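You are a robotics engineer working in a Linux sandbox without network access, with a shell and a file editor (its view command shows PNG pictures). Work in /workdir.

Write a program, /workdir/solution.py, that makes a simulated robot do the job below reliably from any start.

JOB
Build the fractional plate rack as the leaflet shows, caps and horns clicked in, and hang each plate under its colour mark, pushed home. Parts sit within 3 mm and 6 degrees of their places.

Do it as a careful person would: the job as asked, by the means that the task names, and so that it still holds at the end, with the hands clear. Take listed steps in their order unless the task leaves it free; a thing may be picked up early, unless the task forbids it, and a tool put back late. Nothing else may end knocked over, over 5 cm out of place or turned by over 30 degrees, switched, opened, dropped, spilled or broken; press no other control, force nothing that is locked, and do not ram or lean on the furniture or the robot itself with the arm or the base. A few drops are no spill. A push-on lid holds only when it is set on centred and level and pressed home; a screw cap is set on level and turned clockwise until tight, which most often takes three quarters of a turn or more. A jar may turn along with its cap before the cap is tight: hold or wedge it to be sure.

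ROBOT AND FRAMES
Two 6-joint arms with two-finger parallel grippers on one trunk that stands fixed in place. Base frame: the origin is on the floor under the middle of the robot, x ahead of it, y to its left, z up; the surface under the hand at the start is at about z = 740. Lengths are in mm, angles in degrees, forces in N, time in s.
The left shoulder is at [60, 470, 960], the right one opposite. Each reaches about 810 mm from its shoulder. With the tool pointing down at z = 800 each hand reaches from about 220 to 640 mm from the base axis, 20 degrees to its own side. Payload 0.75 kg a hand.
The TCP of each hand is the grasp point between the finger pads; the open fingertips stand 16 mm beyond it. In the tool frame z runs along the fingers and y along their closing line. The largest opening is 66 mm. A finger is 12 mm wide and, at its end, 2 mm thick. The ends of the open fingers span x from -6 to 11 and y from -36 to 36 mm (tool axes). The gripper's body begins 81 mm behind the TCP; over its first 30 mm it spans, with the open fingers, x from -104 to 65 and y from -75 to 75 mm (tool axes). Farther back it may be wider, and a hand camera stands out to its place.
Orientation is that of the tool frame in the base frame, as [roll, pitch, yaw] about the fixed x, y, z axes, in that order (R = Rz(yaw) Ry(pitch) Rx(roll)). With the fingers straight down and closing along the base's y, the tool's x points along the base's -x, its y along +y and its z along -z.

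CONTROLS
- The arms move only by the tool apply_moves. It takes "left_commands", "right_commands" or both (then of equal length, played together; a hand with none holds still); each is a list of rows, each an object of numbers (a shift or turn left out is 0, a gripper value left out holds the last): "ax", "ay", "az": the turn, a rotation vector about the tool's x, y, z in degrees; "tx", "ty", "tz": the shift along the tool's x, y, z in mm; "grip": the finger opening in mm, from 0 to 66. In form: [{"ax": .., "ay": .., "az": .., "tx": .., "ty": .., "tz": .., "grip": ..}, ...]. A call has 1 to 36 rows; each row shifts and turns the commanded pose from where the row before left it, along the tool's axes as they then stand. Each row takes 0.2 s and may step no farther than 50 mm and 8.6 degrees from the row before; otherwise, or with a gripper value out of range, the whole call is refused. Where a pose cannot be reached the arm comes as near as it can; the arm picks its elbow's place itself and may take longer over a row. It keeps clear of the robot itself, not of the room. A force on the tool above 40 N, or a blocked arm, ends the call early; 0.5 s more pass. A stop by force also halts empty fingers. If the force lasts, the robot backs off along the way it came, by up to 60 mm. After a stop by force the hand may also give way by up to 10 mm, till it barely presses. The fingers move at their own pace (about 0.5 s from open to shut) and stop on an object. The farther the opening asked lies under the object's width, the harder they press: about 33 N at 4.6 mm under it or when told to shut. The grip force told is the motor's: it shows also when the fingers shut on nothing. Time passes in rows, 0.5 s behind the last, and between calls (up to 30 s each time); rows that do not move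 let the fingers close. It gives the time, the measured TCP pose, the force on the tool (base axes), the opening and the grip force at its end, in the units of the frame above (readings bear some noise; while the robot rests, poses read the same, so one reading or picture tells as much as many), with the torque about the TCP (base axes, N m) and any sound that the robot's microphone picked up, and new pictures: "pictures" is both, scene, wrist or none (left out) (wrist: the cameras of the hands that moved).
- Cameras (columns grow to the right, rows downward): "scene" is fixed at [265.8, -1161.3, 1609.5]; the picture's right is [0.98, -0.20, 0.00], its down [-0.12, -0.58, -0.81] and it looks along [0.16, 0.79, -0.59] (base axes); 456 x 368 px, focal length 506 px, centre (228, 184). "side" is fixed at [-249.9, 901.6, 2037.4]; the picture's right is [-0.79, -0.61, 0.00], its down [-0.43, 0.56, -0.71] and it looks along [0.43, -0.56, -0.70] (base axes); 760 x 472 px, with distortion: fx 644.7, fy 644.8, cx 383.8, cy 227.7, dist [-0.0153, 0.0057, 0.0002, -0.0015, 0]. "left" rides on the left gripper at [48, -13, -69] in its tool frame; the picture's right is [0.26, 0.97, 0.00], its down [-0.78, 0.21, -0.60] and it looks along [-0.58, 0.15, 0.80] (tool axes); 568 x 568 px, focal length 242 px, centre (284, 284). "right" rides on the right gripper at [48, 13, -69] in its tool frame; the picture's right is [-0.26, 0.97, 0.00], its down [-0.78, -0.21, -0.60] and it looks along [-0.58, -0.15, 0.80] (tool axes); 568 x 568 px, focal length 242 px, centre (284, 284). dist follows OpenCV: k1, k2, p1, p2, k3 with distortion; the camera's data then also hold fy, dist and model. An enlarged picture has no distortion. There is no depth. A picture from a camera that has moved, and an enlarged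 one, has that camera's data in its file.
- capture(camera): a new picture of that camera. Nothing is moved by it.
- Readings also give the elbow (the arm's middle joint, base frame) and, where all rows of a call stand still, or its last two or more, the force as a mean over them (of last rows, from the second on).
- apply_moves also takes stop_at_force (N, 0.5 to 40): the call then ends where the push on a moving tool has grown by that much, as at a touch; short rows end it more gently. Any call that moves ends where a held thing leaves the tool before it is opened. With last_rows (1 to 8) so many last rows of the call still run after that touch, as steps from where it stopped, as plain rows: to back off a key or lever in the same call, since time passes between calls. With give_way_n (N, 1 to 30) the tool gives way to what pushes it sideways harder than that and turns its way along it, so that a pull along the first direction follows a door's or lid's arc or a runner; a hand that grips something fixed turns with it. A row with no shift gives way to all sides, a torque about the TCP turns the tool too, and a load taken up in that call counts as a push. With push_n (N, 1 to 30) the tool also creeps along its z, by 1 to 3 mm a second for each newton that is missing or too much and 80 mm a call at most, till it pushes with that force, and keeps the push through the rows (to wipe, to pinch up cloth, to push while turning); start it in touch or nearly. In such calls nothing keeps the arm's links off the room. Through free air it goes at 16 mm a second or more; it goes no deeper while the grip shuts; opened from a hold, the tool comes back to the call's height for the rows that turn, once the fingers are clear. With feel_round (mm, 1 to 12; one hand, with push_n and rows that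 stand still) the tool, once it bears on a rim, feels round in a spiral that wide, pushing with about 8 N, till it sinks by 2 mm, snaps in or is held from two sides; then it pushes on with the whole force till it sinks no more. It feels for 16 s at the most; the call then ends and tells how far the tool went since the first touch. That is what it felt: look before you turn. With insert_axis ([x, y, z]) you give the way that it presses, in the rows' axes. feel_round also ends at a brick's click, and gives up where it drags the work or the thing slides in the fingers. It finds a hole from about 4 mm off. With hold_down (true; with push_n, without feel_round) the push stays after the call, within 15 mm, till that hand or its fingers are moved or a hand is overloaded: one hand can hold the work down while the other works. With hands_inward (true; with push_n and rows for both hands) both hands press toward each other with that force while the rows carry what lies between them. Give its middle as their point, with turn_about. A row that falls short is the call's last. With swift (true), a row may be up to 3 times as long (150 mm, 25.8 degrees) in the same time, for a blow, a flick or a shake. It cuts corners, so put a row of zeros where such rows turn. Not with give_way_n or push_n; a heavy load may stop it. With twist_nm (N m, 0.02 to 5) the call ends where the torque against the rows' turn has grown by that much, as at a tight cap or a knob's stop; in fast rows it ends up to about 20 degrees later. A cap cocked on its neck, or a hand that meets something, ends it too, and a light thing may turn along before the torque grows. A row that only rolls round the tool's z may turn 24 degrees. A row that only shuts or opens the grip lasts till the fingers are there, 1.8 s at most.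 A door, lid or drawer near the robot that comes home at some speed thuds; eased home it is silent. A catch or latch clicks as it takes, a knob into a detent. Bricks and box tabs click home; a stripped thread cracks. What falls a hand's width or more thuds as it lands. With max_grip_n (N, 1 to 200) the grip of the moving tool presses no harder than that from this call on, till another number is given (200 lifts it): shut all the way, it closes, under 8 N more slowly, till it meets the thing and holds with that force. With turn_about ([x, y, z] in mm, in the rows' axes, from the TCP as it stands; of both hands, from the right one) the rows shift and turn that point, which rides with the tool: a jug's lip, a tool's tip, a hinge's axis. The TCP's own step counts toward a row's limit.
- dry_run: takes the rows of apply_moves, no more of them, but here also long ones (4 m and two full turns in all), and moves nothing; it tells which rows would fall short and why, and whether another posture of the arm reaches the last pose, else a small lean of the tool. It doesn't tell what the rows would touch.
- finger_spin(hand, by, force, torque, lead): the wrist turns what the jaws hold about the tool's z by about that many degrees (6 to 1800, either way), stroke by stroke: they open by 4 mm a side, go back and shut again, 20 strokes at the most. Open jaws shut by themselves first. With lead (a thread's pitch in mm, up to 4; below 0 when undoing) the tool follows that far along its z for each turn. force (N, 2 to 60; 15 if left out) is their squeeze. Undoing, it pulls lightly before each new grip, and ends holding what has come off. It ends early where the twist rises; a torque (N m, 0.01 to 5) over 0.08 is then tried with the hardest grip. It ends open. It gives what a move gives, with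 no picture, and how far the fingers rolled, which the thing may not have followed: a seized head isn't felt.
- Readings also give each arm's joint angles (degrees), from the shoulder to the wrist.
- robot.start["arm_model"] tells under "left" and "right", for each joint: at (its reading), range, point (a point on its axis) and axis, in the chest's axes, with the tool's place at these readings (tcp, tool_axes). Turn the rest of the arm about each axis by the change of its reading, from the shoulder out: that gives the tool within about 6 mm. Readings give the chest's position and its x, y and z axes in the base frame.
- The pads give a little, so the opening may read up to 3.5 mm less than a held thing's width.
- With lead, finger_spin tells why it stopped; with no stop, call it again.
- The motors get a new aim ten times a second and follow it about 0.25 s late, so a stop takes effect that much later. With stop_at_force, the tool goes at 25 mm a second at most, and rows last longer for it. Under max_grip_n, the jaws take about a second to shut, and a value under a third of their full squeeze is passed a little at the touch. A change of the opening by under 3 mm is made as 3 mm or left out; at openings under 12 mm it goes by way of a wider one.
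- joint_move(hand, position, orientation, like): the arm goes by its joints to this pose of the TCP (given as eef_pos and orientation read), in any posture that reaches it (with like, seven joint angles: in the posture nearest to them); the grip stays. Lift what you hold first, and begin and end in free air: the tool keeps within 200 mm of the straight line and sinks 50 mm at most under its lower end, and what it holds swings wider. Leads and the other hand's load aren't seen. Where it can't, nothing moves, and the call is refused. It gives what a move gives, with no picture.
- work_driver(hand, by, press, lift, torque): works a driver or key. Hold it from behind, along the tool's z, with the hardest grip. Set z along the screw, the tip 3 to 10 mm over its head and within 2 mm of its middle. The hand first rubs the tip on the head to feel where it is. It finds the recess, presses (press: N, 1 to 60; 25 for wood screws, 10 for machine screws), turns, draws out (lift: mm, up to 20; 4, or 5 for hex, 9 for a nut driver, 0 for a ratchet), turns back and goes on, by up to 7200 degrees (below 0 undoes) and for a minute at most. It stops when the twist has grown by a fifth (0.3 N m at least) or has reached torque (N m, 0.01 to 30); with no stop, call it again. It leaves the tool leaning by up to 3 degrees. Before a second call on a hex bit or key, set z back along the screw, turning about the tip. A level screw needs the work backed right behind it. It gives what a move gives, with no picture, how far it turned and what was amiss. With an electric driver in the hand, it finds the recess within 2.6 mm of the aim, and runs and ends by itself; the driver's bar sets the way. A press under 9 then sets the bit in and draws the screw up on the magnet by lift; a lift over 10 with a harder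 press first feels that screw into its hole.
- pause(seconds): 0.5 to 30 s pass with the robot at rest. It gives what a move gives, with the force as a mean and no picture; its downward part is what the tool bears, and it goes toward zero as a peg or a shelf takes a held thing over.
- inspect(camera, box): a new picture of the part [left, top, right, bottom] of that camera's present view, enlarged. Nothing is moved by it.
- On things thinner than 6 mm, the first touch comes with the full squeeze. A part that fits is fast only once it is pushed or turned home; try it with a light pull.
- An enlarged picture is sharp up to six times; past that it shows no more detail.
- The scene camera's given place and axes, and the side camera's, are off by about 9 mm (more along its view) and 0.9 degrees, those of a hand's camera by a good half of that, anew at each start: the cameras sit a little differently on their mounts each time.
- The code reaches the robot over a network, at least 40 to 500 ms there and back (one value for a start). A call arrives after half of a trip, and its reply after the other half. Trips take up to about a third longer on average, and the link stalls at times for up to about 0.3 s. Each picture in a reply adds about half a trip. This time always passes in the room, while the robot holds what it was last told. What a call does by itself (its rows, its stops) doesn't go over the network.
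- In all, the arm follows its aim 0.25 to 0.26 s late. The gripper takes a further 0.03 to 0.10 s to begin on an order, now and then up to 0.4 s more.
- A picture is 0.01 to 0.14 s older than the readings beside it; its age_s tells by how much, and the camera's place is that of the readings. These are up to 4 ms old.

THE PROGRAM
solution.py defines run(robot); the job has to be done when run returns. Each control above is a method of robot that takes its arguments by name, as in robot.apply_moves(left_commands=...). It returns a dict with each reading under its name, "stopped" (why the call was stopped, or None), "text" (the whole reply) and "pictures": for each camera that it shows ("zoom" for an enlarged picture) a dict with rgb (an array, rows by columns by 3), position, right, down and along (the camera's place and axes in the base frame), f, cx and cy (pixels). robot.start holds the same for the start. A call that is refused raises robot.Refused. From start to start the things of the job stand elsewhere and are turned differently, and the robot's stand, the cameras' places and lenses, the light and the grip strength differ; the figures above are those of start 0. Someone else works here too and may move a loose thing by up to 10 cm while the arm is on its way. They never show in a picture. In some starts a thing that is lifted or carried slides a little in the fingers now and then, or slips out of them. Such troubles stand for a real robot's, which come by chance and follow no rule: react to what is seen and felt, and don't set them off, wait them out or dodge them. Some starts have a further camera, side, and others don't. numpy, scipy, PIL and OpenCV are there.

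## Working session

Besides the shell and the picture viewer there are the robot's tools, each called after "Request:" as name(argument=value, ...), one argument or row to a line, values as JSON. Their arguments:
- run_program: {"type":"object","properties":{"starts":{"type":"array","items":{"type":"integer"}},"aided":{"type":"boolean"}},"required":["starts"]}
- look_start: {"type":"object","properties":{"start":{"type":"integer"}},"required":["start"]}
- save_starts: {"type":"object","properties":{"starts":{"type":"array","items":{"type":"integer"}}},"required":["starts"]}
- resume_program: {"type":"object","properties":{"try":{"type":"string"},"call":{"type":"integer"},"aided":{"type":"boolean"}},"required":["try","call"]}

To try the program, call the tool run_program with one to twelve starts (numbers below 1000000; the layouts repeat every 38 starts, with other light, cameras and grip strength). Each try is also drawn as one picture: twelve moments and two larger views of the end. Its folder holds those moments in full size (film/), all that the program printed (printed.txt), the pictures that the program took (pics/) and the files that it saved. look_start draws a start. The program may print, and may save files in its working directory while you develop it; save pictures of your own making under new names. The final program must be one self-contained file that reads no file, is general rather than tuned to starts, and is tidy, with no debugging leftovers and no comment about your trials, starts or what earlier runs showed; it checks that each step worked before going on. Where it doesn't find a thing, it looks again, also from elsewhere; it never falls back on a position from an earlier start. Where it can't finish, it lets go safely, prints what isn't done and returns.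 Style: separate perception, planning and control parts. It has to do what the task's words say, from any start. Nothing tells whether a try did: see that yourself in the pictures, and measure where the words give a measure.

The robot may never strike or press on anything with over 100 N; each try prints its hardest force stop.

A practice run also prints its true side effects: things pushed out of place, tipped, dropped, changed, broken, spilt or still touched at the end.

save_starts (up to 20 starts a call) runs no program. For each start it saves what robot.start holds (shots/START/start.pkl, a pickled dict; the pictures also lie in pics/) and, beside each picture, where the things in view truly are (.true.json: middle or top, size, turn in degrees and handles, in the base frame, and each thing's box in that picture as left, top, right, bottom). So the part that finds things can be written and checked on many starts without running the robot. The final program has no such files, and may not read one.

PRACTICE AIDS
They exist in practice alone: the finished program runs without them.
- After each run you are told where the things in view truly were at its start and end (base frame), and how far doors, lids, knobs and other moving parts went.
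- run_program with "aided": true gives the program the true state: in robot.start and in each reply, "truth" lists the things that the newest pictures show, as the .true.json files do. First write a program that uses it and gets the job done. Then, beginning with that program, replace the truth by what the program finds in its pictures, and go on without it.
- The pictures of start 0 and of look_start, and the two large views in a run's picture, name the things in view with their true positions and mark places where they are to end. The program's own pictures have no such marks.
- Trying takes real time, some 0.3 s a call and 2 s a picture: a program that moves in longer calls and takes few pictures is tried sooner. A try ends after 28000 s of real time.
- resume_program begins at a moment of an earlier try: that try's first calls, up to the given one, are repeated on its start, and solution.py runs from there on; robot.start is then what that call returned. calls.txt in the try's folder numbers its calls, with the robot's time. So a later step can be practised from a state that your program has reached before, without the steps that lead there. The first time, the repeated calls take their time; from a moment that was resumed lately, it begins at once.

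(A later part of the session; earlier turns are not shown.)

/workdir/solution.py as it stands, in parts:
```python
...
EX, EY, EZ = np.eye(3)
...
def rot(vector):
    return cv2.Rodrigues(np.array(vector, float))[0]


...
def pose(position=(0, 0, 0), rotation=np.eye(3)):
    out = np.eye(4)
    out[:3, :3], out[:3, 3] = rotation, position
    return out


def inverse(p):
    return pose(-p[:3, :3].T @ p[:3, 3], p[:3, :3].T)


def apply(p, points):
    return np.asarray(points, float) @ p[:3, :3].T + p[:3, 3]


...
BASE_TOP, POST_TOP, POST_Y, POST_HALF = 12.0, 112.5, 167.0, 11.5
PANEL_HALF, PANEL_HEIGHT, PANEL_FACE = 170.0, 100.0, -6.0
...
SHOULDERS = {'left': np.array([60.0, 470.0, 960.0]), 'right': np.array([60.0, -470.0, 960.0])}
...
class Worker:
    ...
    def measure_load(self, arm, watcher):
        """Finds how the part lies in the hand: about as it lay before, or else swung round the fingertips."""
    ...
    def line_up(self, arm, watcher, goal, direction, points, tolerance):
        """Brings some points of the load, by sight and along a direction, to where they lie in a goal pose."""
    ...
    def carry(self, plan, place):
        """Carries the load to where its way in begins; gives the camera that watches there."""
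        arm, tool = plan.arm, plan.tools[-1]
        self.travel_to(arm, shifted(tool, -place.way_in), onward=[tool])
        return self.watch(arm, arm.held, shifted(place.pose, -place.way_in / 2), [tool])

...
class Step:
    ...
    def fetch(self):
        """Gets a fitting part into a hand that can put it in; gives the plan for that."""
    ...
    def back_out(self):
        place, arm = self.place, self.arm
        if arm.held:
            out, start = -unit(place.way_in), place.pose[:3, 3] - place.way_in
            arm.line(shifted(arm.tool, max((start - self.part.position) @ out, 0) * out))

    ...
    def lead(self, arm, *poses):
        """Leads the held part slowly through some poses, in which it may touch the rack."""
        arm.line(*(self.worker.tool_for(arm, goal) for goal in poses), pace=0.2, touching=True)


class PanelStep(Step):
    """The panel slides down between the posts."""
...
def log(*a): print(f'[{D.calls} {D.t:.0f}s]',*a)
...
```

Request:
run_program(
  starts=[115,119,121,125,127,133],
  aided=true,
)

```text
start 115: the program ran to its end; ended at 1179 s after 723 calls; force stops 0; side effects: none; picture: runs/044_start115/film.png
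truly, at the start (base frame, mm): plywood back panel middle [643.0, -133.0, 790.0], turned -88.0 degrees; rubber bumper middle [415.0, -512.0, 779.0], turned -90.0 degrees; orange eighth-kilo plate middle [415.0, 143.0, 788.0], turned -90.0 degrees; orange eighth-kilo plate middle [487.0, 143.0, 788.0], turned -90.0 degrees; orange eighth-kilo plate middle [451.0, 263.0, 788.0], turned -90.0 degrees; orange eighth-kilo plate middle [523.0, 263.0, 788.0], turned -90.0 degrees; rubber bumper middle [451.0, -512.0, 779.0], turned -90.0 degrees; teal quarter-kilo plate middle [451.0, 142.0, 792.0], turned -90.0 degrees; teal quarter-kilo plate middle [559.0, 142.0, 792.0], turned -90.0 degrees; teal quarter-kilo plate middle [415.0, 262.0, 792.0], turned -90.0 degrees; teal quarter-kilo plate middle [559.0, 262.0, 792.0], turned -90.0 degrees; rubber bumper middle [487.0, -511.0, 779.0], turned -90.0 degrees; white half-kilo plate middle [523.0, 142.0, 796.0], turned -90.0 degrees; white half-kilo plate middle [487.0, 262.0, 796.0], turned -90.0 degrees; channel cap middle [324.0, -557.0, 747.0], turned 123.0 degrees; channel cap middle [344.0, -285.0, 747.0], turned -2.0 degrees
truly, at the end (base frame, mm): plywood back panel middle [490.0, -119.0, 802.0], turned -90.0 degrees; rubber bumper middle [480.0, -7.0, 807.0], turned 91.0 degrees; orange eighth-kilo plate middle [474.0, -7.0, 806.0], turned -90.0 degrees; orange eighth-kilo plate middle [470.0, -7.0, 806.0], turned -90.0 degrees; orange eighth-kilo plate middle [466.0, -7.0, 806.0], turned -90.0 degrees; orange eighth-kilo plate middle [462.0, -7.0, 806.0], turned -90.0 degrees; rubber bumper middle [480.0, -119.0, 807.0], turned 90.0 degrees; teal quarter-kilo plate middle [473.0, -119.0, 806.0], turned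 -90.0 degrees; teal quarter-kilo plate middle [461.0, -120.0, 806.0], turned -90.0 degrees; teal quarter-kilo plate middle [467.0, -119.0, 806.0], turned -91.0 degrees; teal quarter-kilo plate middle [455.0, -119.0, 806.0], turned 89.0 degrees; rubber bumper middle [480.0, -231.0, 807.0], turned 90.0 degrees; white half-kilo plate middle [462.0, -231.0, 806.0], turned -90.0 degrees; white half-kilo plate middle [471.0, -231.0, 806.0], turned -86.0 degrees; channel cap middle [490.0, 47.0, 850.0], turned 89.0 degrees; channel cap middle [490.0, -287.0, 850.0], turned 90.0 degrees

start 119: the program ran to its end; ended at 1409 s after 736 calls; force stops 0; side effects: none; picture: runs/044_start119/film.png
truly, at the start (base frame, mm): plywood back panel middle [595.0, -20.0, 796.0], turned -90.0 degrees; rubber bumper middle [415.0, -412.0, 779.0], turned -90.0 degrees; orange eighth-kilo plate middle [415.0, 243.0, 788.0], turned -90.0 degrees; orange eighth-kilo plate middle [487.0, 243.0, 788.0], turned -90.0 degrees; orange eighth-kilo plate middle [451.0, 363.0, 788.0], turned -90.0 degrees; orange eighth-kilo plate middle [523.0, 363.0, 788.0], turned -90.0 degrees; rubber bumper middle [451.0, -412.0, 779.0], turned -90.0 degrees; teal quarter-kilo plate middle [451.0, 242.0, 792.0], turned -90.0 degrees; teal quarter-kilo plate middle [559.0, 242.0, 792.0], turned -90.0 degrees; teal quarter-kilo plate middle [415.0, 362.0, 792.0], turned -90.0 degrees; teal quarter-kilo plate middle [559.0, 362.0, 792.0], turned -90.0 degrees; rubber bumper middle [487.0, -412.0, 779.0], turned -90.0 degrees; white half-kilo plate middle [523.0, 242.0, 796.0], turned -90.0 degrees; white half-kilo plate middle [487.0, 362.0, 796.0], turned -90.0 degrees;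 channel cap middle [502.0, -493.0, 747.0], turned 50.0 degrees; channel cap middle [246.0, -277.0, 747.0], turned -172.0 degrees
truly, at the end (base frame, mm): plywood back panel middle [490.0, -20.0, 802.0], turned -90.0 degrees; rubber bumper middle [480.0, 92.0, 807.0], turned -89.0 degrees; orange eighth-kilo plate middle [474.0, 92.0, 806.0], turned -90.0 degrees; orange eighth-kilo plate middle [470.0, 92.0, 806.0], turned -90.0 degrees; orange eighth-kilo plate middle [466.0, 92.0, 806.0], turned -90.0 degrees; orange eighth-kilo plate middle [462.0, 92.0, 806.0], turned -90.0 degrees; rubber bumper middle [480.0, -20.0, 807.0], turned -90.0 degrees; teal quarter-kilo plate middle [473.0, -20.0, 806.0], turned -90.0 degrees; teal quarter-kilo plate middle [455.0, -19.0, 806.0], turned 90.0 degrees; teal quarter-kilo plate middle [467.0, -20.0, 806.0], turned -90.0 degrees; teal quarter-kilo plate middle [461.0, -20.0, 806.0], turned -90.0 degrees; rubber bumper middle [480.0, -132.0, 807.0], turned -90.0 degrees; white half-kilo plate middle [471.0, -132.0, 806.0], turned -90.0 degrees; white half-kilo plate middle [461.0, -132.0, 806.0], turned -91.0 degrees; channel cap middle [490.0, 147.0, 850.0], turned 89.0 degrees; channel cap middle [490.0, -187.0, 850.0], turned -89.0 degrees

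start 121: the program ran to its end; ended at 1032 s after 687 calls; force stops 0; side effects: none; picture: runs/044_start121/film.png
truly, at the start (base frame, mm): plywood back panel middle [595.0, -20.0, 796.0], turned -90.0 degrees; rubber bumper middle [415.0, -412.0, 779.0], turned -90.0 degrees; orange eighth-kilo plate middle [415.0, 243.0, 788.0], turned -90.0 degrees; orange eighth-kilo plate middle [487.0, 243.0, 788.0], turned -90.0 degrees; orange eighth-kilo plate middle [451.0, 363.0, 788.0], turned -90.0 degrees; orange eighth-kilo plate middle [523.0, 363.0, 788.0], turned -90.0 degrees; rubber bumper middle [451.0, -412.0, 779.0], turned -90.0 degrees; teal quarter-kilo plate middle [451.0, 242.0, 792.0], turned -90.0 degrees; teal quarter-kilo plate middle [559.0, 242.0, 792.0], turned -90.0 degrees; teal quarter-kilo plate middle [415.0, 362.0, 792.0], turned -90.0 degrees; teal quarter-kilo plate middle [559.0, 362.0, 792.0], turned -90.0 degrees; rubber bumper middle [487.0, -412.0, 779.0], turned -90.0 degrees; white half-kilo plate middle [523.0, 242.0, 796.0], turned -90.0 degrees; white half-kilo plate middle [487.0, 362.0, 796.0], turned -90.0 degrees; channel cap middle [307.0, -9.0, 747.0], turned 97.0 degrees; channel cap middle [371.0, -237.0, 747.0], turned 86.0 degrees
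truly, at the end (base frame, mm): plywood back panel middle [490.0, -19.0, 802.0], turned -90.0 degrees; rubber bumper middle [480.0, 92.0, 807.0], turned -88.0 degrees; orange eighth-kilo plate middle [474.0, 93.0, 806.0], turned -89.0 degrees; orange eighth-kilo plate middle [470.0, 92.0, 806.0], turned -90.0 degrees; orange eighth-kilo plate middle [466.0, 92.0, 806.0], turned -90.0 degrees; orange eighth-kilo plate middle [462.0, 92.0, 806.0], turned -90.0 degrees; rubber bumper middle [480.0, -20.0, 807.0], turned -90.0 degrees; teal quarter-kilo plate middle [473.0, -19.0, 806.0], turned -90.0 degrees; teal quarter-kilo plate middle [454.0, -20.0, 806.0], turned 90.0 degrees; teal quarter-kilo plate middle [467.0, -20.0, 806.0], turned -90.0 degrees; teal quarter-kilo plate middle [461.0, -20.0, 806.0], turned -90.0 degrees; rubber bumper middle [480.0, -131.0, 807.0], turned -90.0 degrees; white half-kilo plate middle [471.0, -132.0, 806.0], turned -90.0 degrees; white half-kilo plate middle [461.0, -131.0, 806.0], turned -91.0 degrees; channel cap middle [490.0, 147.0, 850.0], turned 90.0 degrees; channel cap middle [490.0, -187.0, 850.0], turned 90.0 degrees

start 125: the program ran to its end; ended at 1268 s after 713 calls; force stops 0; side effects: none; picture: runs/044_start125/film.png
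truly, at the start (base frame, mm): plywood back panel middle [595.0, -20.0, 796.0], turned -90.0 degrees; rubber bumper middle [415.0, -412.0, 779.0], turned -90.0 degrees; orange eighth-kilo plate middle [415.0, 243.0, 788.0], turned -90.0 degrees; orange eighth-kilo plate middle [487.0, 243.0, 788.0], turned -90.0 degrees; orange eighth-kilo plate middle [451.0, 363.0, 788.0], turned -90.0 degrees; orange eighth-kilo plate middle [523.0, 363.0, 788.0], turned -90.0 degrees; rubber bumper middle [451.0, -412.0, 779.0], turned -90.0 degrees; teal quarter-kilo plate middle [451.0, 242.0, 792.0], turned -90.0 degrees; teal quarter-kilo plate middle [559.0, 242.0, 792.0], turned -90.0 degrees; teal quarter-kilo plate middle [415.0, 362.0, 792.0], turned -90.0 degrees; teal quarter-kilo plate middle [559.0, 362.0, 792.0], turned -90.0 degrees; rubber bumper middle [487.0, -411.0, 779.0], turned -90.0 degrees; white half-kilo plate middle [523.0, 242.0, 796.0], turned -90.0 degrees; white half-kilo plate middle [487.0, 362.0, 796.0], turned -90.0 degrees; channel cap middle [281.0, -261.0, 747.0], turned -1.0 degrees; channel cap middle [476.0, -273.0, 747.0], turned -176.0 degrees
truly, at the end (base frame, mm): plywood back panel middle [490.0, -19.0, 802.0], turned -90.0 degrees; rubber bumper middle [480.0, 93.0, 807.0], turned 91.0 degrees; orange eighth-kilo plate middle [474.0, 93.0, 806.0], turned -90.0 degrees; orange eighth-kilo plate middle [470.0, 93.0, 806.0], turned -90.0 degrees; orange eighth-kilo plate middle [466.0, 93.0, 806.0], turned -90.0 degrees; orange eighth-kilo plate middle [462.0, 93.0, 806.0], turned -90.0 degrees; rubber bumper middle [480.0, -19.0, 807.0], turned 91.0 degrees; teal quarter-kilo plate middle [473.0, -19.0, 806.0], turned -90.0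 degrees; teal quarter-kilo plate middle [461.0, -19.0, 806.0], turned -90.0 degrees; teal quarter-kilo plate middle [467.0, -19.0, 806.0], turned -90.0 degrees; teal quarter-kilo plate middle [455.0, -19.0, 806.0], turned 90.0 degrees; rubber bumper middle [480.0, -131.0, 807.0], turned 90.0 degrees; white half-kilo plate middle [471.0, -131.0, 806.0], turned -90.0 degrees; white half-kilo plate middle [461.0, -131.0, 806.0], turned -91.0 degrees; channel cap middle [490.0, 147.0, 850.0], turned -90.0 degrees; channel cap middle [490.0, -187.0, 850.0], turned -90.0 degrees

start 127: the program ran to its end; ended at 1308 s after 784 calls; force stops 0; side effects: none; picture: runs/044_start127/film.png
truly, at the start (base frame, mm): plywood back panel middle [595.0, -20.0, 796.0], turned -90.0 degrees; rubber bumper middle [415.0, -412.0, 779.0], turned -90.0 degrees; orange eighth-kilo plate middle [415.0, 243.0, 788.0], turned -90.0 degrees; orange eighth-kilo plate middle [487.0, 243.0, 788.0], turned -90.0 degrees; orange eighth-kilo plate middle [451.0, 363.0, 788.0], turned -90.0 degrees; orange eighth-kilo plate middle [523.0, 363.0, 788.0], turned -90.0 degrees; rubber bumper middle [451.0, -412.0, 779.0], turned -90.0 degrees; teal quarter-kilo plate middle [451.0, 242.0, 792.0], turned -90.0 degrees; teal quarter-kilo plate middle [559.0, 242.0, 792.0], turned -90.0 degrees; teal quarter-kilo plate middle [415.0, 362.0, 792.0], turned -90.0 degrees; teal quarter-kilo plate middle [559.0, 362.0, 792.0], turned -90.0 degrees; rubber bumper middle [487.0, -411.0, 779.0], turned -90.0 degrees; white half-kilo plate middle [523.0, 242.0, 796.0], turned -90.0 degrees; white half-kilo plate middle [487.0, 362.0, 796.0], turned -90.0 degrees; channel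 cap middle [351.0, -435.0, 747.0], turned -146.0 degrees; channel cap middle [209.0, -268.0, 747.0], turned -152.0 degrees
truly, at the end (base frame, mm): plywood back panel middle [490.0, -19.0, 802.0], turned -90.0 degrees; rubber bumper middle [480.0, 93.0, 807.0], turned -89.0 degrees; orange eighth-kilo plate middle [474.0, 93.0, 806.0], turned -90.0 degrees; orange eighth-kilo plate middle [470.0, 93.0, 806.0], turned -90.0 degrees; orange eighth-kilo plate middle [466.0, 93.0, 806.0], turned -90.0 degrees; orange eighth-kilo plate middle [462.0, 93.0, 806.0], turned -90.0 degrees; rubber bumper middle [480.0, -19.0, 807.0], turned -90.0 degrees; teal quarter-kilo plate middle [473.0, -19.0, 806.0], turned -90.0 degrees; teal quarter-kilo plate middle [455.0, -19.0, 806.0], turned -90.0 degrees; teal quarter-kilo plate middle [467.0, -20.0, 806.0], turned -90.0 degrees; teal quarter-kilo plate middle [461.0, -20.0, 806.0], turned -90.0 degrees; rubber bumper middle [480.0, -131.0, 807.0], turned -90.0 degrees; white half-kilo plate middle [471.0, -131.0, 806.0], turned -90.0 degrees; white half-kilo plate middle [461.0, -131.0, 806.0], turned -90.0 degrees; channel cap middle [490.0, 147.0, 850.0], turned -90.0 degrees; channel cap middle [490.0, -187.0, 850.0], turned 90.0 degrees

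start 133: the program ran to its end; ended at 1212 s after 721 calls; force stops 0; side effects: none; picture: runs/044_start133/film.png
truly, at the start (base frame, mm): plywood back panel middle [595.0, -70.0, 796.0], turned -90.0 degrees; rubber bumper middle [415.0, -462.0, 779.0], turned -90.0 degrees; orange eighth-kilo plate middle [415.0, 193.0, 788.0], turned -90.0 degrees; orange eighth-kilo plate middle [487.0, 193.0, 788.0], turned -90.0 degrees; orange eighth-kilo plate middle [451.0, 313.0, 788.0], turned -90.0 degrees; orange eighth-kilo plate middle [523.0, 313.0, 788.0], turned -90.0 degrees; rubber bumper middle [451.0, -462.0, 779.0], turned -90.0 degrees; teal quarter-kilo plate middle [451.0, 192.0, 792.0], turned -90.0 degrees; teal quarter-kilo plate middle [559.0, 192.0, 792.0], turned -90.0 degrees; teal quarter-kilo plate middle [415.0, 312.0, 792.0], turned -90.0 degrees; teal quarter-kilo plate middle [559.0, 312.0, 792.0], turned -90.0 degrees; rubber bumper middle [487.0, -461.0, 779.0], turned -90.0 degrees; white half-kilo plate middle [523.0, 192.0, 796.0], turned -90.0 degrees; white half-kilo plate middle [487.0, 312.0, 796.0], turned -90.0 degrees; channel cap middle [666.0, -349.0, 747.0], turned 54.0 degrees; channel cap middle [355.0, -175.0, 747.0], turned 55.0 degrees
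truly, at the end (base frame, mm): plywood back panel middle [490.0, -69.0, 802.0], turned -90.0 degrees; rubber bumper middle [480.0, 43.0, 807.0], turned 90.0 degrees; orange eighth-kilo plate middle [474.0, 43.0, 806.0], turned -90.0 degrees; orange eighth-kilo plate middle [470.0, 43.0, 806.0], turned -90.0 degrees; orange eighth-kilo plate middle [466.0, 43.0, 806.0], turned -90.0 degrees; orange eighth-kilo plate middle [462.0, 43.0, 806.0], turned -90.0 degrees; rubber bumper middle [480.0, -69.0, 807.0], turned 91.0 degrees; teal quarter-kilo plate middle [473.0, -70.0, 806.0], turned -90.0 degrees; teal quarter-kilo plate middle [455.0, -69.0, 806.0], turned 89.0 degrees; teal quarter-kilo plate middle [467.0, -69.0, 806.0], turned -90.0 degrees; teal quarter-kilo plate middle [461.0, -70.0, 806.0], turned -90.0 degrees; rubber bumper middle [480.0, -181.0, 807.0], turned 90.0 degrees; white half-kilo plate middle [471.0, -181.0, 806.0], turned -90.0 degrees; white half-kilo plate middle [461.0, -181.0, 806.0], turned -91.0 degrees; channel cap middle [490.0, -237.0, 850.0], turned 90.0 degrees; channel cap middle [490.0, 97.0, 850.0], turned 90.0 degrees
```

```bash
cd /workdir; cat dev/stats.py | head -30; for d in runs/044_*; do echo "== $d $(tail -1 $d/log.txt)"; grep -E '^[a-zA-Z]' $d/log.txt | cut -c1-110; grep -E 'TEXT' $d/log.txt | grep -vE 'heard: snap$' | cut -c1-140; done
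```

```text
import sys,re,glob
for d in sorted(glob.glob(f'/workdir/runs/{int(sys.argv[1]):03d}_start*'),key=lambda d:int(d.split('start')[1])):
    L=open(d+'/log.txt').read().split('\n');out=[];call=0;notes=[];steps=[];pushes=[];k=-1;minq=[]
    for l in L:
        m=re.match(r'\[(\d+) ',l)
        if m: call=int(m[1])
        if '=== STEP' in l: k=int(l.split()[4]);steps.append(call);last=0
        m=re.search(r' push (\d+) moved',l)
        if m and pushes and pushes[-1].endswith('?'): pushes[-1]=pushes[-1][:-1]+m[1]
        if 'heard: snap' in l: pushes.append(f'{k}:?')
        elif 'TEXT' in l: notes.append(f'{call}/{k} '+re.sub(r'\(the readings.*|; the commanded.*|, approached as far as the arm can','',l.split('TEXT')[1].strip())[:110])
        if l and not l.startswith(('[',' ','Traceback')): notes.append(f'{call}/{k} '+l[:110])
        if 'touch plan' in l and k in(0,1,2): notes.append(f'{call}/{k} fingertip press')
        if l.endswith('BAD') and 'rack' not in l: notes.append(f'{call}/{k} '+' '.join(l.split()[2:5])+' BAD')
        if 'search for' in l and k>=0: notes.append(f'{call}/{k} '+l.split('] ',1)[1][:200])
    steps.append(call)
    print('##',d.split('/')[-1],'calls',steps[0],[b-a for a,b in zip(steps,steps[1:])],'snaps',*pushes)
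    prev=None
    for n in notes:
        t=n.split(' ',1)[1]
        if t!=prev: print('   ',n)
        prev=t
== runs/044_start115 [723 1179s] cpu 146
the horn under the teal mark: the horn has slipped from the fingers
teal plate 1: the teal has slipped from the fingers
The rack is built and every plate hangs in its place.
[183 287s]    TEXT stopped in row 5 (right hand): the held thing left the tool; the commanded pose is now the measured one
[476 752s]    TEXT stopped in row 6 (left hand): the held thing left the tool; the commanded pose is now the measured one
== runs/044_start119 [736 1409s] cpu 273
the panel: the panel has caught on a post
the horn under the orange mark: the horn has slipped from the fingers
orange plate 2: the orange has slipped from the fingers
The rack is built and every plate hangs in its place.
[193 385s]    TEXT stopped in row 24 (left hand): the held thing left the tool; the commanded pose is now the measured one
[415 799s]    TEXT stopped in row 5 (left hand): the held thing left the tool; the commanded pose is now the measured one
== runs/044_start121 [687 1032s] cpu 141
the panel: the panel has caught on a post
the panel: the panel has slid in the fingers
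The rack is built and every plate hangs in its place.
== runs/044_start125 [713 1268s] cpu 255
the panel: the panel has slid in the fingers
the panel: the panel has caught on a post
The rack is built and every plate hangs in its place.
== runs/044_start127 [784 1308s] cpu 250
the panel: the panel has slid in the fingers
the panel: the panel has caught on a post
the horn under the white mark: the horn has caught on its way in
white plate 1: the white has slipped from the fingers
The rack is built and every plate hangs in its place.
[681 1141s]    TEXT stopped in row 5 (left hand): the held thing left the tool; the commanded pose is now the measured one
== runs/044_start133 [721 1212s] cpu 242
The rack is built and every plate hangs in its place.
```

```bash
cd /workdir && for s in 119 121 125 127; do echo "== $s"; n=$(grep -m1 'STEP 1' runs/044_start$s/log.txt | sed -E 's/^\[([0-9]+).*/\1/'); m=$(grep -m1 'STEP 0' runs/044_start$s/log.txt | sed -E 's/^\[([0-9]+).*/\1/'); dev/lg 44 $m $n $s | grep -E 'panel|touch|carry' | sed -E 's/ yaw.*//; s/ F\[.*//' | cut -c1-150; done
```

```text
== 119
30 === STEP 0 the panel
30 grasp panel 6.9 right w12 q[33 62 36 19 58 -61] z[0.2 0.5 -0.9] q[38 43 72 26 46 -66] z[0.1 0.5 -0.9]
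32 meas panel q0.77/379 d[0.3 0.3 0.6 0.3 0. 0.1] at [106.3 0.6 7.] r[0.3 -0.3 0.1] err [1. 0.3 1.]
34 meas panel q0.82/464 d[0.1 -0.2 0.8 0. -0. -0.1] at [106.4 0.4 7.8] r[0.4 -0.3 0.] err [1.1 0. 1.8]
37 carry 1.6 right w12 q[38 43 72 26 46 -66] z[0.1 0.5 -0.9]
41 meas panel q0.86/595 d[0.4 4.1 -1.1 -5.2 -4.5 -3.] at [6.4 -6. 126.5] r[-5. -4.5 -3.7] err [-0.4 0.4 1.1]
44 meas panel q0.86/579 d[0. 0.8 -0.1 -0.4 -0. 0.1] at [-2.2 0.6 131.2] r[2. 0.3 0.4] err [0. -0.1 1.2]
46 r touch 14 err [-1.2 1.6 -2.4 0.2 -0.1 0.4]
47 r touch 3 err [-2.9 1.6 -1.3 0.1 -0.2 0.3]
48 r touch 17 err [0.3 -1.3 0.9 0.3 0.4 -0.4]
50 meas panel q0.75/576 d[0. 0.3 0.1 6. 0.3 0.7] at [-0.9 6.4 95.3] r[6.3 0.7 0.3] err [-0.2 -0.1 1.]
the panel: the panel has caught on a post
53 carry 1.7 right w12 q[37 46 66 27 54 -67] z[-0. 0.5 -0.9]
56 meas panel q0.86/550 d[0. -0.3 -0.1 -0.4 -0.1 0.3] at [-0.1 -1.7 128.] r[-0.3 -0. 0.2] err [-0.1 0.6 1.]
59 r touch 10 err [-0.8 1.8 0.1 -0. 0.1 0.3]
60 r touch 3 err [-1. 1.3 0.4 0.2 -0.1 0.3]
61 r touch 19 err [-0.7 0.3 0.4 0.2 -0. 0.1]
63 meas panel q0.75/562 d[0. 0.3 -0.2 -0.2 -0.1 -0.1] at [-0.3 -0.5 90.4] r[-0. 0. 0.] err [0.7 0.5 1.4]
64 r touch 77 err [0.3 1.8 3. 0.1 -0.1 -0.1]
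68 meas panel q0.80/736 d[-0.2 1.1 0.6 0. 0.2 -0.] at [-0.2 1.1 12.6] r[0. 0.2 -0.] err [-0. 0.1 0.6]
== 121
30 === STEP 0 the panel
30 grasp panel 7.1 right w12 q[31 62 35 28 60 -59] z[0.2 0.5 -0.9] q[36 42 73 35 47 -64] z[0.1 0.5 -0.9]
32 meas panel q0.81/384 d[0.4 -3.8 1.2 0.6 -0.2 -0.1] at [106.2 -4.5 7.4] r[0.5 -0.5 -0.] err [0.7 -4.9 1.4]
35 meas panel q0.86/444 d[-0. -1.3 0.9 -0.1 -0.1 -0.1] at [106.1 -5.7 8.4] r[0.4 -0.6 -0.1] err [0.6 -6.1 2.4]
38 carry 1.6 right w12 q[35 42 72 35 47 -65] z[0.1 0.5 -0.9]
42 meas panel q0.84/579 d[0.6 6.8 -2.6 -4.2 -4.6 -2.9] at [6.7 -3.3 124.3] r[-4.3 -4.7 -3.6] err [-0.3 -1.4 1.]
45 meas panel q0.85/562 d[0. 1.1 -0.6 -0.7 -0.1 0.2] at [-2.7 3.3 131.8] r[1.9 0.4 0.3] err [0.6 -0.3 1.7]
50 r touch 10 err [0.2 3.7 1.5 0.6 -0. -0.2]
51 r touch 2 err [0.3 1.7 2.2 0.5 0.3 0.1]
52 r touch 19 err [1.6 -0.2 1.7 0.4 0.3 -0.3]
54 meas panel q0.79/565 d[-0. 0.9 -1.5 6.3 0.6 0.6] at [-0.5 9.3 95.1] r[6.7 1. 0.4] err [0.3 -0.5 1.8]
the panel: the panel has caught on a post
57 carry 2.0 right w12 q[34 45 66 35 56 -64] z[-0. 0.5 -0.9]
60 meas panel q0.83/568 d[0. -0.3 -0.8 -5. -0.2 0.1] at [-0.5 -7.8 125.8] r[-5. -0. 0.3] err [0.5 -0.4 0.6]
the panel: the panel has slid in the fingers
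63 carry 1.8 right w12 q[33 43 70 42 53 -71] z[-0. 0.6 -0.8]
66 meas panel q0.86/572 d[-0. -0.5 -0.2 0. -0. 0.1] at [0.8 -1.3 127.3] r[-0.3 0.2 -0.1] err [-0.1 -0.1 1.3]
70 r touch 11 err [0.5 1.1 0. 0.1 0.1 0.1]
71 r touch 3 err [-0.8 1.4 1.2 0.1 -0.3 0.2]
72 r touch 19 err [0. 0.2 0.8 -0.2 -0.1 -0.]
74 meas panel q0.75/582 d[-0. -0.5 -0.2 -0.1 -0.3 0.] at [-0.1 -0.8 90.4] r[-0.3 -0.2 0.] err [0.6 0.4 1.4]
75 r touch 78 err [0.6 1. 2.9 0.1 -0.2 -0.2]
80 meas panel q0.76/660 d[0. 1. 0.3 0. 0.2 -0.2] at [0. 1. 12.3] r[0. 0.2 -0.2] err [0.2 -0. 0.3]
== 125
30 === STEP 0 the panel
30 grasp panel 7.2 right w12 q[32 62 35 24 60 -66] z[0.2 0.5 -0.9] q[37 42 72 30 47 -71] z[0.1 0.5 -0.9]
32 meas panel q0.91/386 d[0.9 -3.7 0.6 0.3 -0.2 -0.] at [106. -3.3 6.9] r[0.3 -0.2 -0.1] err [0.8 -3.5 0.9]
34 meas panel q0.89/451 d[0.1 -1. 0.4 0. -0.1 -0.1] at [106.1 -4.2 7.3] r[0.3 -0.3 -0.1] err [0.8 -4.5 1.3]
37 carry 4.5 right w12 q[37 43 71 31 47 -72] z[0.1 0.5 -0.9]
41 meas panel q0.78/628 d[0.3 5.7 -2. -4. -5.1 -2.5] at [3.1 0.6 125.4] r[-4.2 -4.8 -2.5] err [0. -0.7 0.]
44 meas panel q0.77/664 d[-0.1 0.9 -0.5 -0.1 0.1 -0.1] at [-1.6 4. 133.2] r[2.6 -0.1 0.3] err [0.3 -0.3 0.1]
the panel: the panel has slid in the fingers
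47 carry 1.7 right w12 q[34 44 69 39 53 -79] z[-0. 0.6 -0.8]
50 meas panel q0.78/650 d[-0.1 0.4 -0.2 -0.2 0. -0.] at [-3. -0.4 125.8] r[-0.4 0.4 0.4] err [0.4 -0.1 -0.2]
55 r touch 14 err [0.7 1.5 0.2 0.1 -0.1 -0.2]
56 r touch 3 err [-0.8 1.1 0.9 0.3 -0.1 0.1]
57 r touch 17 err [1.8 -0.8 3.2 0.6 0.2 -0.5]
59 meas panel q0.85/579 d[-0.1 0.1 0.4 4.6 0.6 0.5] at [0.1 5.7 97.4] r[5.2 1. 0.1] err [-0. 0.2 0.2]
the panel: the panel has caught on a post
62 carry 1.9 right w12 q[35 45 66 32 55 -73] z[-0. 0.5 -0.9]
65 meas panel q0.78/631 d[-0. 0.5 -0. 0.4 -0.3 0.3] at [1.1 -1.2 130.2] r[0.2 -0.2 0.2] err [-0.1 0.7 0.2]
69 r touch 12 err [-1.1 1.4 1.7 0.4 -0.2 0.3]
70 r touch 4 err [-1. 1.4 1.1 0.4 -0.1 0.3]
71 r touch 18 err [0.1 0.3 2.6 0.4 -0.2 0.1]
73 meas panel q0.83/556 d[-0.1 -0.3 0.1 0.8 0.1 -0.1] at [-0.1 -0.2 91.9] r[0.9 0.2 -0.1] err [0.2 0.1 -0.1]
74 r touch 79 err [-0.1 1.1 2.1 0.4 -0.2 -0.]
78 meas panel q0.83/714 d[-0.1 0.8 -9.4 0.2 -0.4 0.1] at [-0.1 0.8 12.6] r[0.2 -0.4 0.1] err [-0.4 -0.3 0.6]
== 127
30 === STEP 0 the panel
30 grasp panel 8.1 right w12 q[30 64 36 36 58 -69] z[0.2 0.6 -0.8] q[35 44 74 46 45 -80] z[0.1 0.6 -0.8]
32 meas panel q0.90/368 d[2.1 -1.7 0.4 0.3 -0.9 -0.3] at [106. -1.7 6.8] r[0.4 -0.2 0.1] err [0.8 -2. 0.8]
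35 meas panel q0.87/399 d[-0. -0.6 0.3 0.2 -0. 0.] at [106. -2.3 7.1] r[0.6 -0.3 0.1] err [0.7 -2.8 1.1]
39 carry 3.2 right w12 q[35 44 73 47 46 -80] z[0.1 0.6 -0.8]
43 meas panel q0.85/602 d[0.4 4.6 -0.5 5.6 -6.7 1.6] at [14.5 5. 129.8] r[5.8 -8. 0.8] err [0.6 -1.2 0.1]
the panel: the panel has slid in the fingers
46 carry 1.0 right w12 q[35 48 62 36 57 -65] z[-0. 0.6 -0.8]
49 meas panel q0.88/550 d[0. -0.3 0.1 -1.3 2.6 -4.] at [-10.7 2.1 128.3] r[-1.2 3.3 -3.5] err [0.2 -0.9 1.2]
52 meas panel q0.89/560 d[0. 0. -0.1 -0. 0. 0.1] at [0.6 2. 130.4] r[2.3 0.4 -0.2] err [-0. -1. 0.4]
57 r touch 6 err [-0.1 1.4 3.2 0.2 0. 0.1]
58 r touch 2 err [-0.7 1. 4.5 0.2 -0.1 0.1]
59 r touch 16 err [1.4 2.7 9.3 0.8 -0.3 -0.1]
61 meas panel q0.78/540 d[0. 0.7 -0.1 3.5 0.4 0.] at [1.6 9.1 101.1] r[4.3 -0. -0.2] err [0.5 -0.6 1.]
the panel: the panel has caught on a post
64 carry 1.3 right w12 q[36 48 60 33 59 -67] z[0. 0.5 -0.9]
67 meas panel q0.90/531 d[0.1 -0. 0.1 0.1 -0.2 0.2] at [1.2 -0.1 131.5] r[0.3 -0.4 0.2] err [-0.2 -0.4 0.5]
71 r touch 14 err [-0.7 0.9 -1.6 -0.1 0.1 0.2]
72 r touch 2 err [-1.1 1.1 -0. -0.2 0. 0.1]
73 r touch 20 err [-0.6 0.4 -0.2 0. -0. 0.2]
75 meas panel q0.80/562 d[0. 0.7 -0.1 0.1 -0.3 -0.1] at [0.2 0.5 90.] r[0.1 -0.4 0.1] err [-0.2 0.4 1.]
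76 r touch 78 err [0.4 1. 2.1 -0.1 0.1 -0.]
80 meas panel q0.81/656 d[0.7 0.8 0.3 0.1 -0.1 0.1] at [0.7 0.7 12.3] r[0.1 -0.1 0.1] err [0.6 -0.3 0.3]
```

```bash
cd /workdir && cat dev/build.py; cat > tmp/exp_panel.py <<'EOF'

def exp_put_in(self):
    w=self.worker;res={}
    for n in range(27):
        v='ABC'[n%3]
        try:
            plan=self.fetch();arm=self.arm=plan.arm;watcher=w.carry(plan,self.place)
            end=np.sign(SHOULDERS[arm.side][1])
            def slanted(first, second, gap):
                tilt = rot(EX * end * (first - second) / (2 * PANEL_HALF))
                return self.frame @ pose([0, end * (1 - gap), POST_TOP + (first + second) / 2], tilt)
            def corners(): return apply(inverse(self.frame)@arm.held.pose,self.CORNERS[::int(-end)])-[0,0,POST_TOP]
            for _ in range(3):
                try: w.line_up(arm, watcher, slanted(5, 20, 4), -EZ, self.CORNERS, 1.3);break
                except Trouble as e: log('EXP slid');plan=self.fetch();watcher=w.carry(plan,self.place)
            c=[corners()]
            if v=='A':
                self.lead(arm, slanted(-6, 9, 4), slanted(-6, 9, -0.5));c+=[corners()]
                self.lead(arm, slanted(-7, 3, -0.5));c+=[corners()]
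                self.lead(arm, slanted(-12, -6, -0.5), slanted(-22, -22, 0.5))
            elif v=='B':
                self.lead(arm, slanted(-5, 10, 4), slanted(-7, 6, -2.2));c+=[corners()]
                self.lead(arm, slanted(-13, -7, -2.2), slanted(-22, -22, -1))
            else:
                self.lead(arm, slanted(-5, 10, 4), slanted(-7, 7, -2.2));c+=[corners()]
                w.measure_load(arm, watcher);c+=[corners()]
                self.lead(arm, slanted(-8, 2, -1.7));c+=[corners()]
                self.lead(arm, slanted(-13, -7, -1.7), slanted(-22, -22, -1))
            w.measure_load(arm, watcher);c+=[corners()]
            ok=c[-1][:,2].max()<-8
            log('EXP',v,'ok' if ok else 'CAUGHT',*[str(x.round(1).ravel()) for x in c]);res.setdefault(v,[]).append(int(ok))
            self.back_out()
        except Trouble as e:
            log('EXP trouble',e)
            if not self.arm.held: break
            self.back_out()
    _print(res);raise Stop
PanelStep.put_in=exp_put_in
EOF
./py dev/build.py dev 1 && cat tmp/exp_panel.py >> solution.py && tail -45 solution.py | head -5
```

```text
"""build.py final | dev [stop_step] [run:start:step:stop ...]"""
import sys,glob,base64,zlib,pickle
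src=''.join(open(f).read() for f in sorted(glob.glob('/workdir/parts/[0-9]*.py')))
open('/workdir/core.py','w').write(src)
if sys.argv[1]!='final':
    src+=open('/workdir/dev/debug.py').read()
    if len(sys.argv)>2: src+=f'D.stop={sys.argv[2]}\n'
    import os;src+=f'D.sabotage={os.environ.get("SAB","{}")}\n'
    states=[]
    for spec in sys.argv[3:]:
        run,start,step,stop=map(int,spec.split(':'));d=f'/workdir/runs/{run:03d}_start{start}'
        raw=open(f'{d}/state{step:02d}.pkl','rb').read()
        sys.path.insert(0,'/workdir');import core;core.Spy=type('Spy',(),{})
        call=pickle.loads(raw)[0];t=[float(l.split()[1]) for l in open(d+'/calls.txt') if l.split()[0]==str(call)][0]
        print(d[9:],'resume at call',call,t);states.append((t,base64.b64encode(zlib.compress(raw)),stop))
    src+=f'D.states={states!r}\n'
open('/workdir/solution.py','w').write(src)
    for p in rack.steps: p.__dict__.setdefault('presses',0)
    try: rack.build()
    except Trouble as e: print('Stopped',e)
    rack.leave()
D.stop=1
```

Request:
run_program(
  starts=[121,125,106],
  aided=true,
)

```text
start 121: the program ran to its end; ended at 365 s after 356 calls; force stops 0; side effects: pr panel is still touched; picture: runs/045_start121/film.png
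truly, at the start (base frame, mm): plywood back panel middle [595.0, -20.0, 796.0], turned -90.0 degrees; rubber bumper middle [415.0, -412.0, 779.0], turned -90.0 degrees; orange eighth-kilo plate middle [415.0, 243.0, 788.0], turned -90.0 degrees; orange eighth-kilo plate middle [487.0, 243.0, 788.0], turned -90.0 degrees; orange eighth-kilo plate middle [451.0, 363.0, 788.0], turned -90.0 degrees; orange eighth-kilo plate middle [523.0, 363.0, 788.0], turned -90.0 degrees; rubber bumper middle [451.0, -412.0, 779.0], turned -90.0 degrees; teal quarter-kilo plate middle [451.0, 242.0, 792.0], turned -90.0 degrees; teal quarter-kilo plate middle [559.0, 242.0, 792.0], turned -90.0 degrees; teal quarter-kilo plate middle [415.0, 362.0, 792.0], turned -90.0 degrees; teal quarter-kilo plate middle [559.0, 362.0, 792.0], turned -90.0 degrees; rubber bumper middle [487.0, -412.0, 779.0], turned -90.0 degrees; white half-kilo plate middle [523.0, 242.0, 796.0], turned -90.0 degrees; white half-kilo plate middle [487.0, 362.0, 796.0], turned -90.0 degrees; channel cap middle [307.0, -9.0, 747.0], turned 97.0 degrees; channel cap middle [371.0, -237.0, 747.0], turned 86.0 degrees
truly, at the end (base frame, mm): plywood back panel middle [488.0, -21.0, 916.0], turned -90.0 degrees; rubber bumper middle [415.0, -412.0, 779.0], turned -90.0 degrees; orange eighth-kilo plate middle [415.0, 243.0, 788.0], turned -90.0 degrees; orange eighth-kilo plate middle [487.0, 243.0, 788.0], turned -90.0 degrees; orange eighth-kilo plate middle [451.0, 363.0, 788.0], turned -90.0 degrees; orange eighth-kilo plate middle [523.0, 363.0, 788.0], turned -90.0 degrees; rubber bumper middle [451.0, -412.0, 779.0], turned -90.0 degrees; teal quarter-kilo plate middle [451.0, 242.0, 792.0], turned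 -90.0 degrees; teal quarter-kilo plate middle [559.0, 242.0, 792.0], turned -90.0 degrees; teal quarter-kilo plate middle [415.0, 362.0, 792.0], turned -90.0 degrees; teal quarter-kilo plate middle [559.0, 362.0, 792.0], turned -90.0 degrees; rubber bumper middle [487.0, -412.0, 779.0], turned -90.0 degrees; white half-kilo plate middle [523.0, 242.0, 796.0], turned -90.0 degrees; white half-kilo plate middle [487.0, 362.0, 796.0], turned -90.0 degrees; channel cap middle [307.0, -9.0, 747.0], turned 97.0 degrees; channel cap middle [371.0, -237.0, 747.0], turned 86.0 degrees
{'A': [0, 1, 1, 1, 1, 1, 1, 1, 1], 'B': [1, 1, 1, 1, 1, 1, 1, 1, 1], 'C': [1, 1, 1, 1, 1, 1, 1, 1, 1]}

start 125: the program ran to its end; ended at 504 s after 376 calls; force stops 0; side effects: pr panel is still touched; picture: runs/045_start125/film.png
truly, at the start (base frame, mm): plywood back panel middle [595.0, -20.0, 796.0], turned -90.0 degrees; rubber bumper middle [415.0, -412.0, 779.0], turned -90.0 degrees; orange eighth-kilo plate middle [415.0, 243.0, 788.0], turned -90.0 degrees; orange eighth-kilo plate middle [487.0, 243.0, 788.0], turned -90.0 degrees; orange eighth-kilo plate middle [451.0, 363.0, 788.0], turned -90.0 degrees; orange eighth-kilo plate middle [523.0, 363.0, 788.0], turned -90.0 degrees; rubber bumper middle [451.0, -412.0, 779.0], turned -90.0 degrees; teal quarter-kilo plate middle [451.0, 242.0, 792.0], turned -90.0 degrees; teal quarter-kilo plate middle [559.0, 242.0, 792.0], turned -90.0 degrees; teal quarter-kilo plate middle [415.0, 362.0, 792.0], turned -90.0 degrees; teal quarter-kilo plate middle [559.0, 362.0, 792.0], turned -90.0 degrees; rubber bumper middle [487.0, -411.0, 779.0], turned -90.0 degrees; white half-kilo plate middle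 [523.0, 242.0, 796.0], turned -90.0 degrees; white half-kilo plate middle [487.0, 362.0, 796.0], turned -90.0 degrees; channel cap middle [281.0, -261.0, 747.0], turned -1.0 degrees; channel cap middle [476.0, -273.0, 747.0], turned -176.0 degrees
truly, at the end (base frame, mm): plywood back panel middle [490.0, -20.0, 917.0], turned -90.0 degrees; rubber bumper middle [415.0, -412.0, 779.0], turned -90.0 degrees; orange eighth-kilo plate middle [415.0, 243.0, 788.0], turned -90.0 degrees; orange eighth-kilo plate middle [487.0, 243.0, 788.0], turned -90.0 degrees; orange eighth-kilo plate middle [451.0, 363.0, 788.0], turned -90.0 degrees; orange eighth-kilo plate middle [523.0, 363.0, 788.0], turned -90.0 degrees; rubber bumper middle [451.0, -412.0, 779.0], turned -90.0 degrees; teal quarter-kilo plate middle [451.0, 242.0, 792.0], turned -90.0 degrees; teal quarter-kilo plate middle [559.0, 242.0, 792.0], turned -90.0 degrees; teal quarter-kilo plate middle [415.0, 362.0, 792.0], turned -90.0 degrees; teal quarter-kilo plate middle [559.0, 362.0, 792.0], turned -90.0 degrees; rubber bumper middle [487.0, -411.0, 779.0], turned -90.0 degrees; white half-kilo plate middle [523.0, 242.0, 796.0], turned -90.0 degrees; white half-kilo plate middle [487.0, 362.0, 796.0], turned -90.0 degrees; channel cap middle [281.0, -261.0, 747.0], turned -1.0 degrees; channel cap middle [476.0, -273.0, 747.0], turned -176.0 degrees
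{'A': [0, 1, 1, 1, 1, 1, 1, 1, 1], 'B': [0, 0, 1, 1, 1, 1, 0, 1, 1], 'C': [1, 1, 1, 1, 1, 1, 1, 1, 1]}

start 106: the program ran to its end; ended at 535 s after 396 calls; force stops 0; side effects: pr panel is still touched; picture: runs/045_start106/film.png
truly, at the start (base frame, mm): plywood back panel middle [595.0, 30.0, 796.0], turned -90.0 degrees; rubber bumper middle [415.0, -362.0, 779.0], turned -90.0 degrees; orange eighth-kilo plate middle [415.0, 293.0, 788.0], turned -90.0 degrees; orange eighth-kilo plate middle [487.0, 293.0, 788.0], turned -90.0 degrees; orange eighth-kilo plate middle [451.0, 413.0, 788.0], turned -90.0 degrees; orange eighth-kilo plate middle [523.0, 413.0, 788.0], turned -90.0 degrees; rubber bumper middle [451.0, -362.0, 779.0], turned -90.0 degrees; teal quarter-kilo plate middle [451.0, 292.0, 792.0], turned -90.0 degrees; teal quarter-kilo plate middle [559.0, 292.0, 792.0], turned -90.0 degrees; teal quarter-kilo plate middle [415.0, 412.0, 792.0], turned -90.0 degrees; teal quarter-kilo plate middle [559.0, 412.0, 792.0], turned -90.0 degrees; rubber bumper middle [487.0, -361.0, 779.0], turned -90.0 degrees; white half-kilo plate middle [523.0, 292.0, 796.0], turned -90.0 degrees; white half-kilo plate middle [487.0, 412.0, 796.0], turned -90.0 degrees; channel cap middle [290.0, -88.0, 747.0], turned 21.0 degrees; channel cap middle [296.0, -288.0, 747.0], turned -158.0 degrees
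truly, at the end (base frame, mm): plywood back panel middle [491.0, 29.0, 926.0], turned -90.0 degrees; rubber bumper middle [415.0, -362.0, 779.0], turned -90.0 degrees; orange eighth-kilo plate middle [415.0, 293.0, 788.0], turned -90.0 degrees; orange eighth-kilo plate middle [487.0, 293.0, 788.0], turned -90.0 degrees; orange eighth-kilo plate middle [451.0, 413.0, 788.0], turned -90.0 degrees; orange eighth-kilo plate middle [523.0, 413.0, 788.0], turned -90.0 degrees; rubber bumper middle [451.0, -362.0, 779.0], turned -90.0 degrees; teal quarter-kilo plate middle [451.0, 292.0, 792.0], turned -90.0 degrees; teal quarter-kilo plate middle [559.0, 292.0, 792.0], turned -90.0 degrees; teal quarter-kilo plate middle [415.0, 412.0, 792.0], turned -90.0 degrees; teal quarter-kilo plate middle [559.0, 412.0, 792.0], turned -90.0 degrees; rubber bumper middle [487.0, -361.0, 779.0], turned -90.0 degrees; white half-kilo plate middle [523.0, 292.0, 796.0], turned -90.0 degrees; white half-kilo plate middle [487.0, 412.0, 796.0], turned -90.0 degrees; channel cap middle [290.0, -88.0, 747.0], turned 21.0 degrees; channel cap middle [296.0, -288.0, 747.0], turned -158.0 degrees
{'A': [0, 1, 1, 0, 0, 1, 1, 1, 0], 'B': [1, 1, 1, 1, 1, 1, 1, 1, 1], 'C': [1, 1, 1, 1, 1, 1, 1, 0, 1]}
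```

```bash
cd /workdir && for s in 121 125 106; do grep -E 'EXP' runs/045_start$s/log.txt | sed -E 's/ +/ /g; s/\[ /[/g; s/ \]/]/g; s/^\[([0-9]+) [0-9]+s\]/\1/' | awk 'NR<=3 || /CAUGHT/' | cut -c1-230; echo; done
```

```text
53 EXP A CAUGHT [-0.5 -167. 5.6 -1.7 172.6 21.2] [0.3 -170. -7. 0.7 169.7 8.3] [-0.4 -170. -5.5 -1.2 169.8 4.8] [-0.1 -160.8 -33.1 -1.8 177.3 2.4]
66 EXP B ok [-0.5 -166.8 5.1 0. 172.9 19.4] [0.2 -169.8 -6.7 -2.7 169.9 8.9] [-0.1 -169.8 -25.2 -0.5 170. -15.1]
79 EXP C ok [0.9 -167.3 6.5 0.8 172.3 21.2] [1. -170.2 -5.2 -0.5 169.5 9.9] [0.4 -170.3 -5. -1.2 169.4 9.2] [0.2 -169.9 -5.9 -1.5 169.8 6.2] [0.1 -170.3 -19.2 0.2 169.7 -17.4]

41 EXP slid
51 EXP A CAUGHT [-0.2 -166.2 6.2 -0.1 173.4 22.2] [-0.2 -169. -7.7 -1.5 170.6 7.6] [-0. -169.2 -6.2 -2.6 170.6 5.7] [0.8 -161.4 -29.5 -2.6 177.1 2.6]
62 EXP B CAUGHT [-0.2 -166.6 4.7 1.2 173.1 19.4] [0.6 -169.5 -5.9 -1.1 170.1 10.] [0.2 -163.9 -32.3 0.9 174.5 1.]
98 EXP B CAUGHT [-1.1 -167.1 3.8 -0.8 172.6 18.6] [0.2 -169. -6.6 -1.1 170.6 8.8] [-0.1 -163.8 -29.1 -0.3 174.9 0.8]
295 EXP B CAUGHT [-0.5 -166.1 4.2 -0.8 173.6 18.9] [-0.5 -169.6 -7.3 -0.9 170.1 7.9] [-0.2 -163.9 -32.6 -0.5 174.6 0.1]

51 EXP A CAUGHT [0.1 166.4 4.9 -0.5 -173.3 20.1] [0.2 171.5 -7.3 0.7 -168.2 6.8] [-0.6 171.1 -8.3 -0.4 -168.8 2.2] [0.1 156.6 -39.6 1.7 -180.9 1.7]
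61 EXP B ok [-0.2 166.4 3.7 0.1 -173.2 18.7] [-0.6 172.4 -6.5 -1.3 -167.4 6.4] [-0.2 170.8 -21.7 -0.7 -169.1 -22.]
73 EXP C ok [0.1 167.5 6. 0.7 -172.3 18.4] [-0.4 172. -9.4 -0.9 -167.8 4.] [0.2 170.1 -9.5 -0.5 -169.6 4.7] [0.2 172.4 -9.2 -0.6 -167.4 2.7] [0.4 170. -23.9 0.2 -170. -23.2]
160 EXP A CAUGHT [1.2 167.1 5.9 0.1 -172.6 20.7] [0.2 171.9 -7.2 2.1 -167.8 6.5] [-0.4 171.9 -8.4 0.8 -167.9 1.1] [0.1 156.3 -40.5 4.8 -180.8 3.8]
193 EXP A CAUGHT [0.4 166.8 6.1 1. -172.8 21.4] [0.4 170.3 -7.7 -1. -169.3 8.5] [0.4 171.4 -8.4 -1.1 -168.4 1.1] [0.2 155.6 -37.9 1.4 -182.1 1.8]
356 EXP C CAUGHT [0.4 167.1 3.9 1.1 -172.6 18.8] [-0.6 171.7 -7.3 0.7 -168. 7.1] [-0.2 170.6 -6.5 1.2 -169.1 7.3] [-0. 171.8 -8. 2. -168. 5.4] [0.3 159.6 -30.7 1.5 -178.9 1.2]
369 EXP A CAUGHT [-0.4 167.3 4.1 1.4 -172.5 17.8] [-0.4 171. -4.1 -1.8 -168.7 10.] [0. 170.8 -4.4 -1.2 -169. 6.] [0.4 159.4 -31.1 1.6 -179. 1.2]
```

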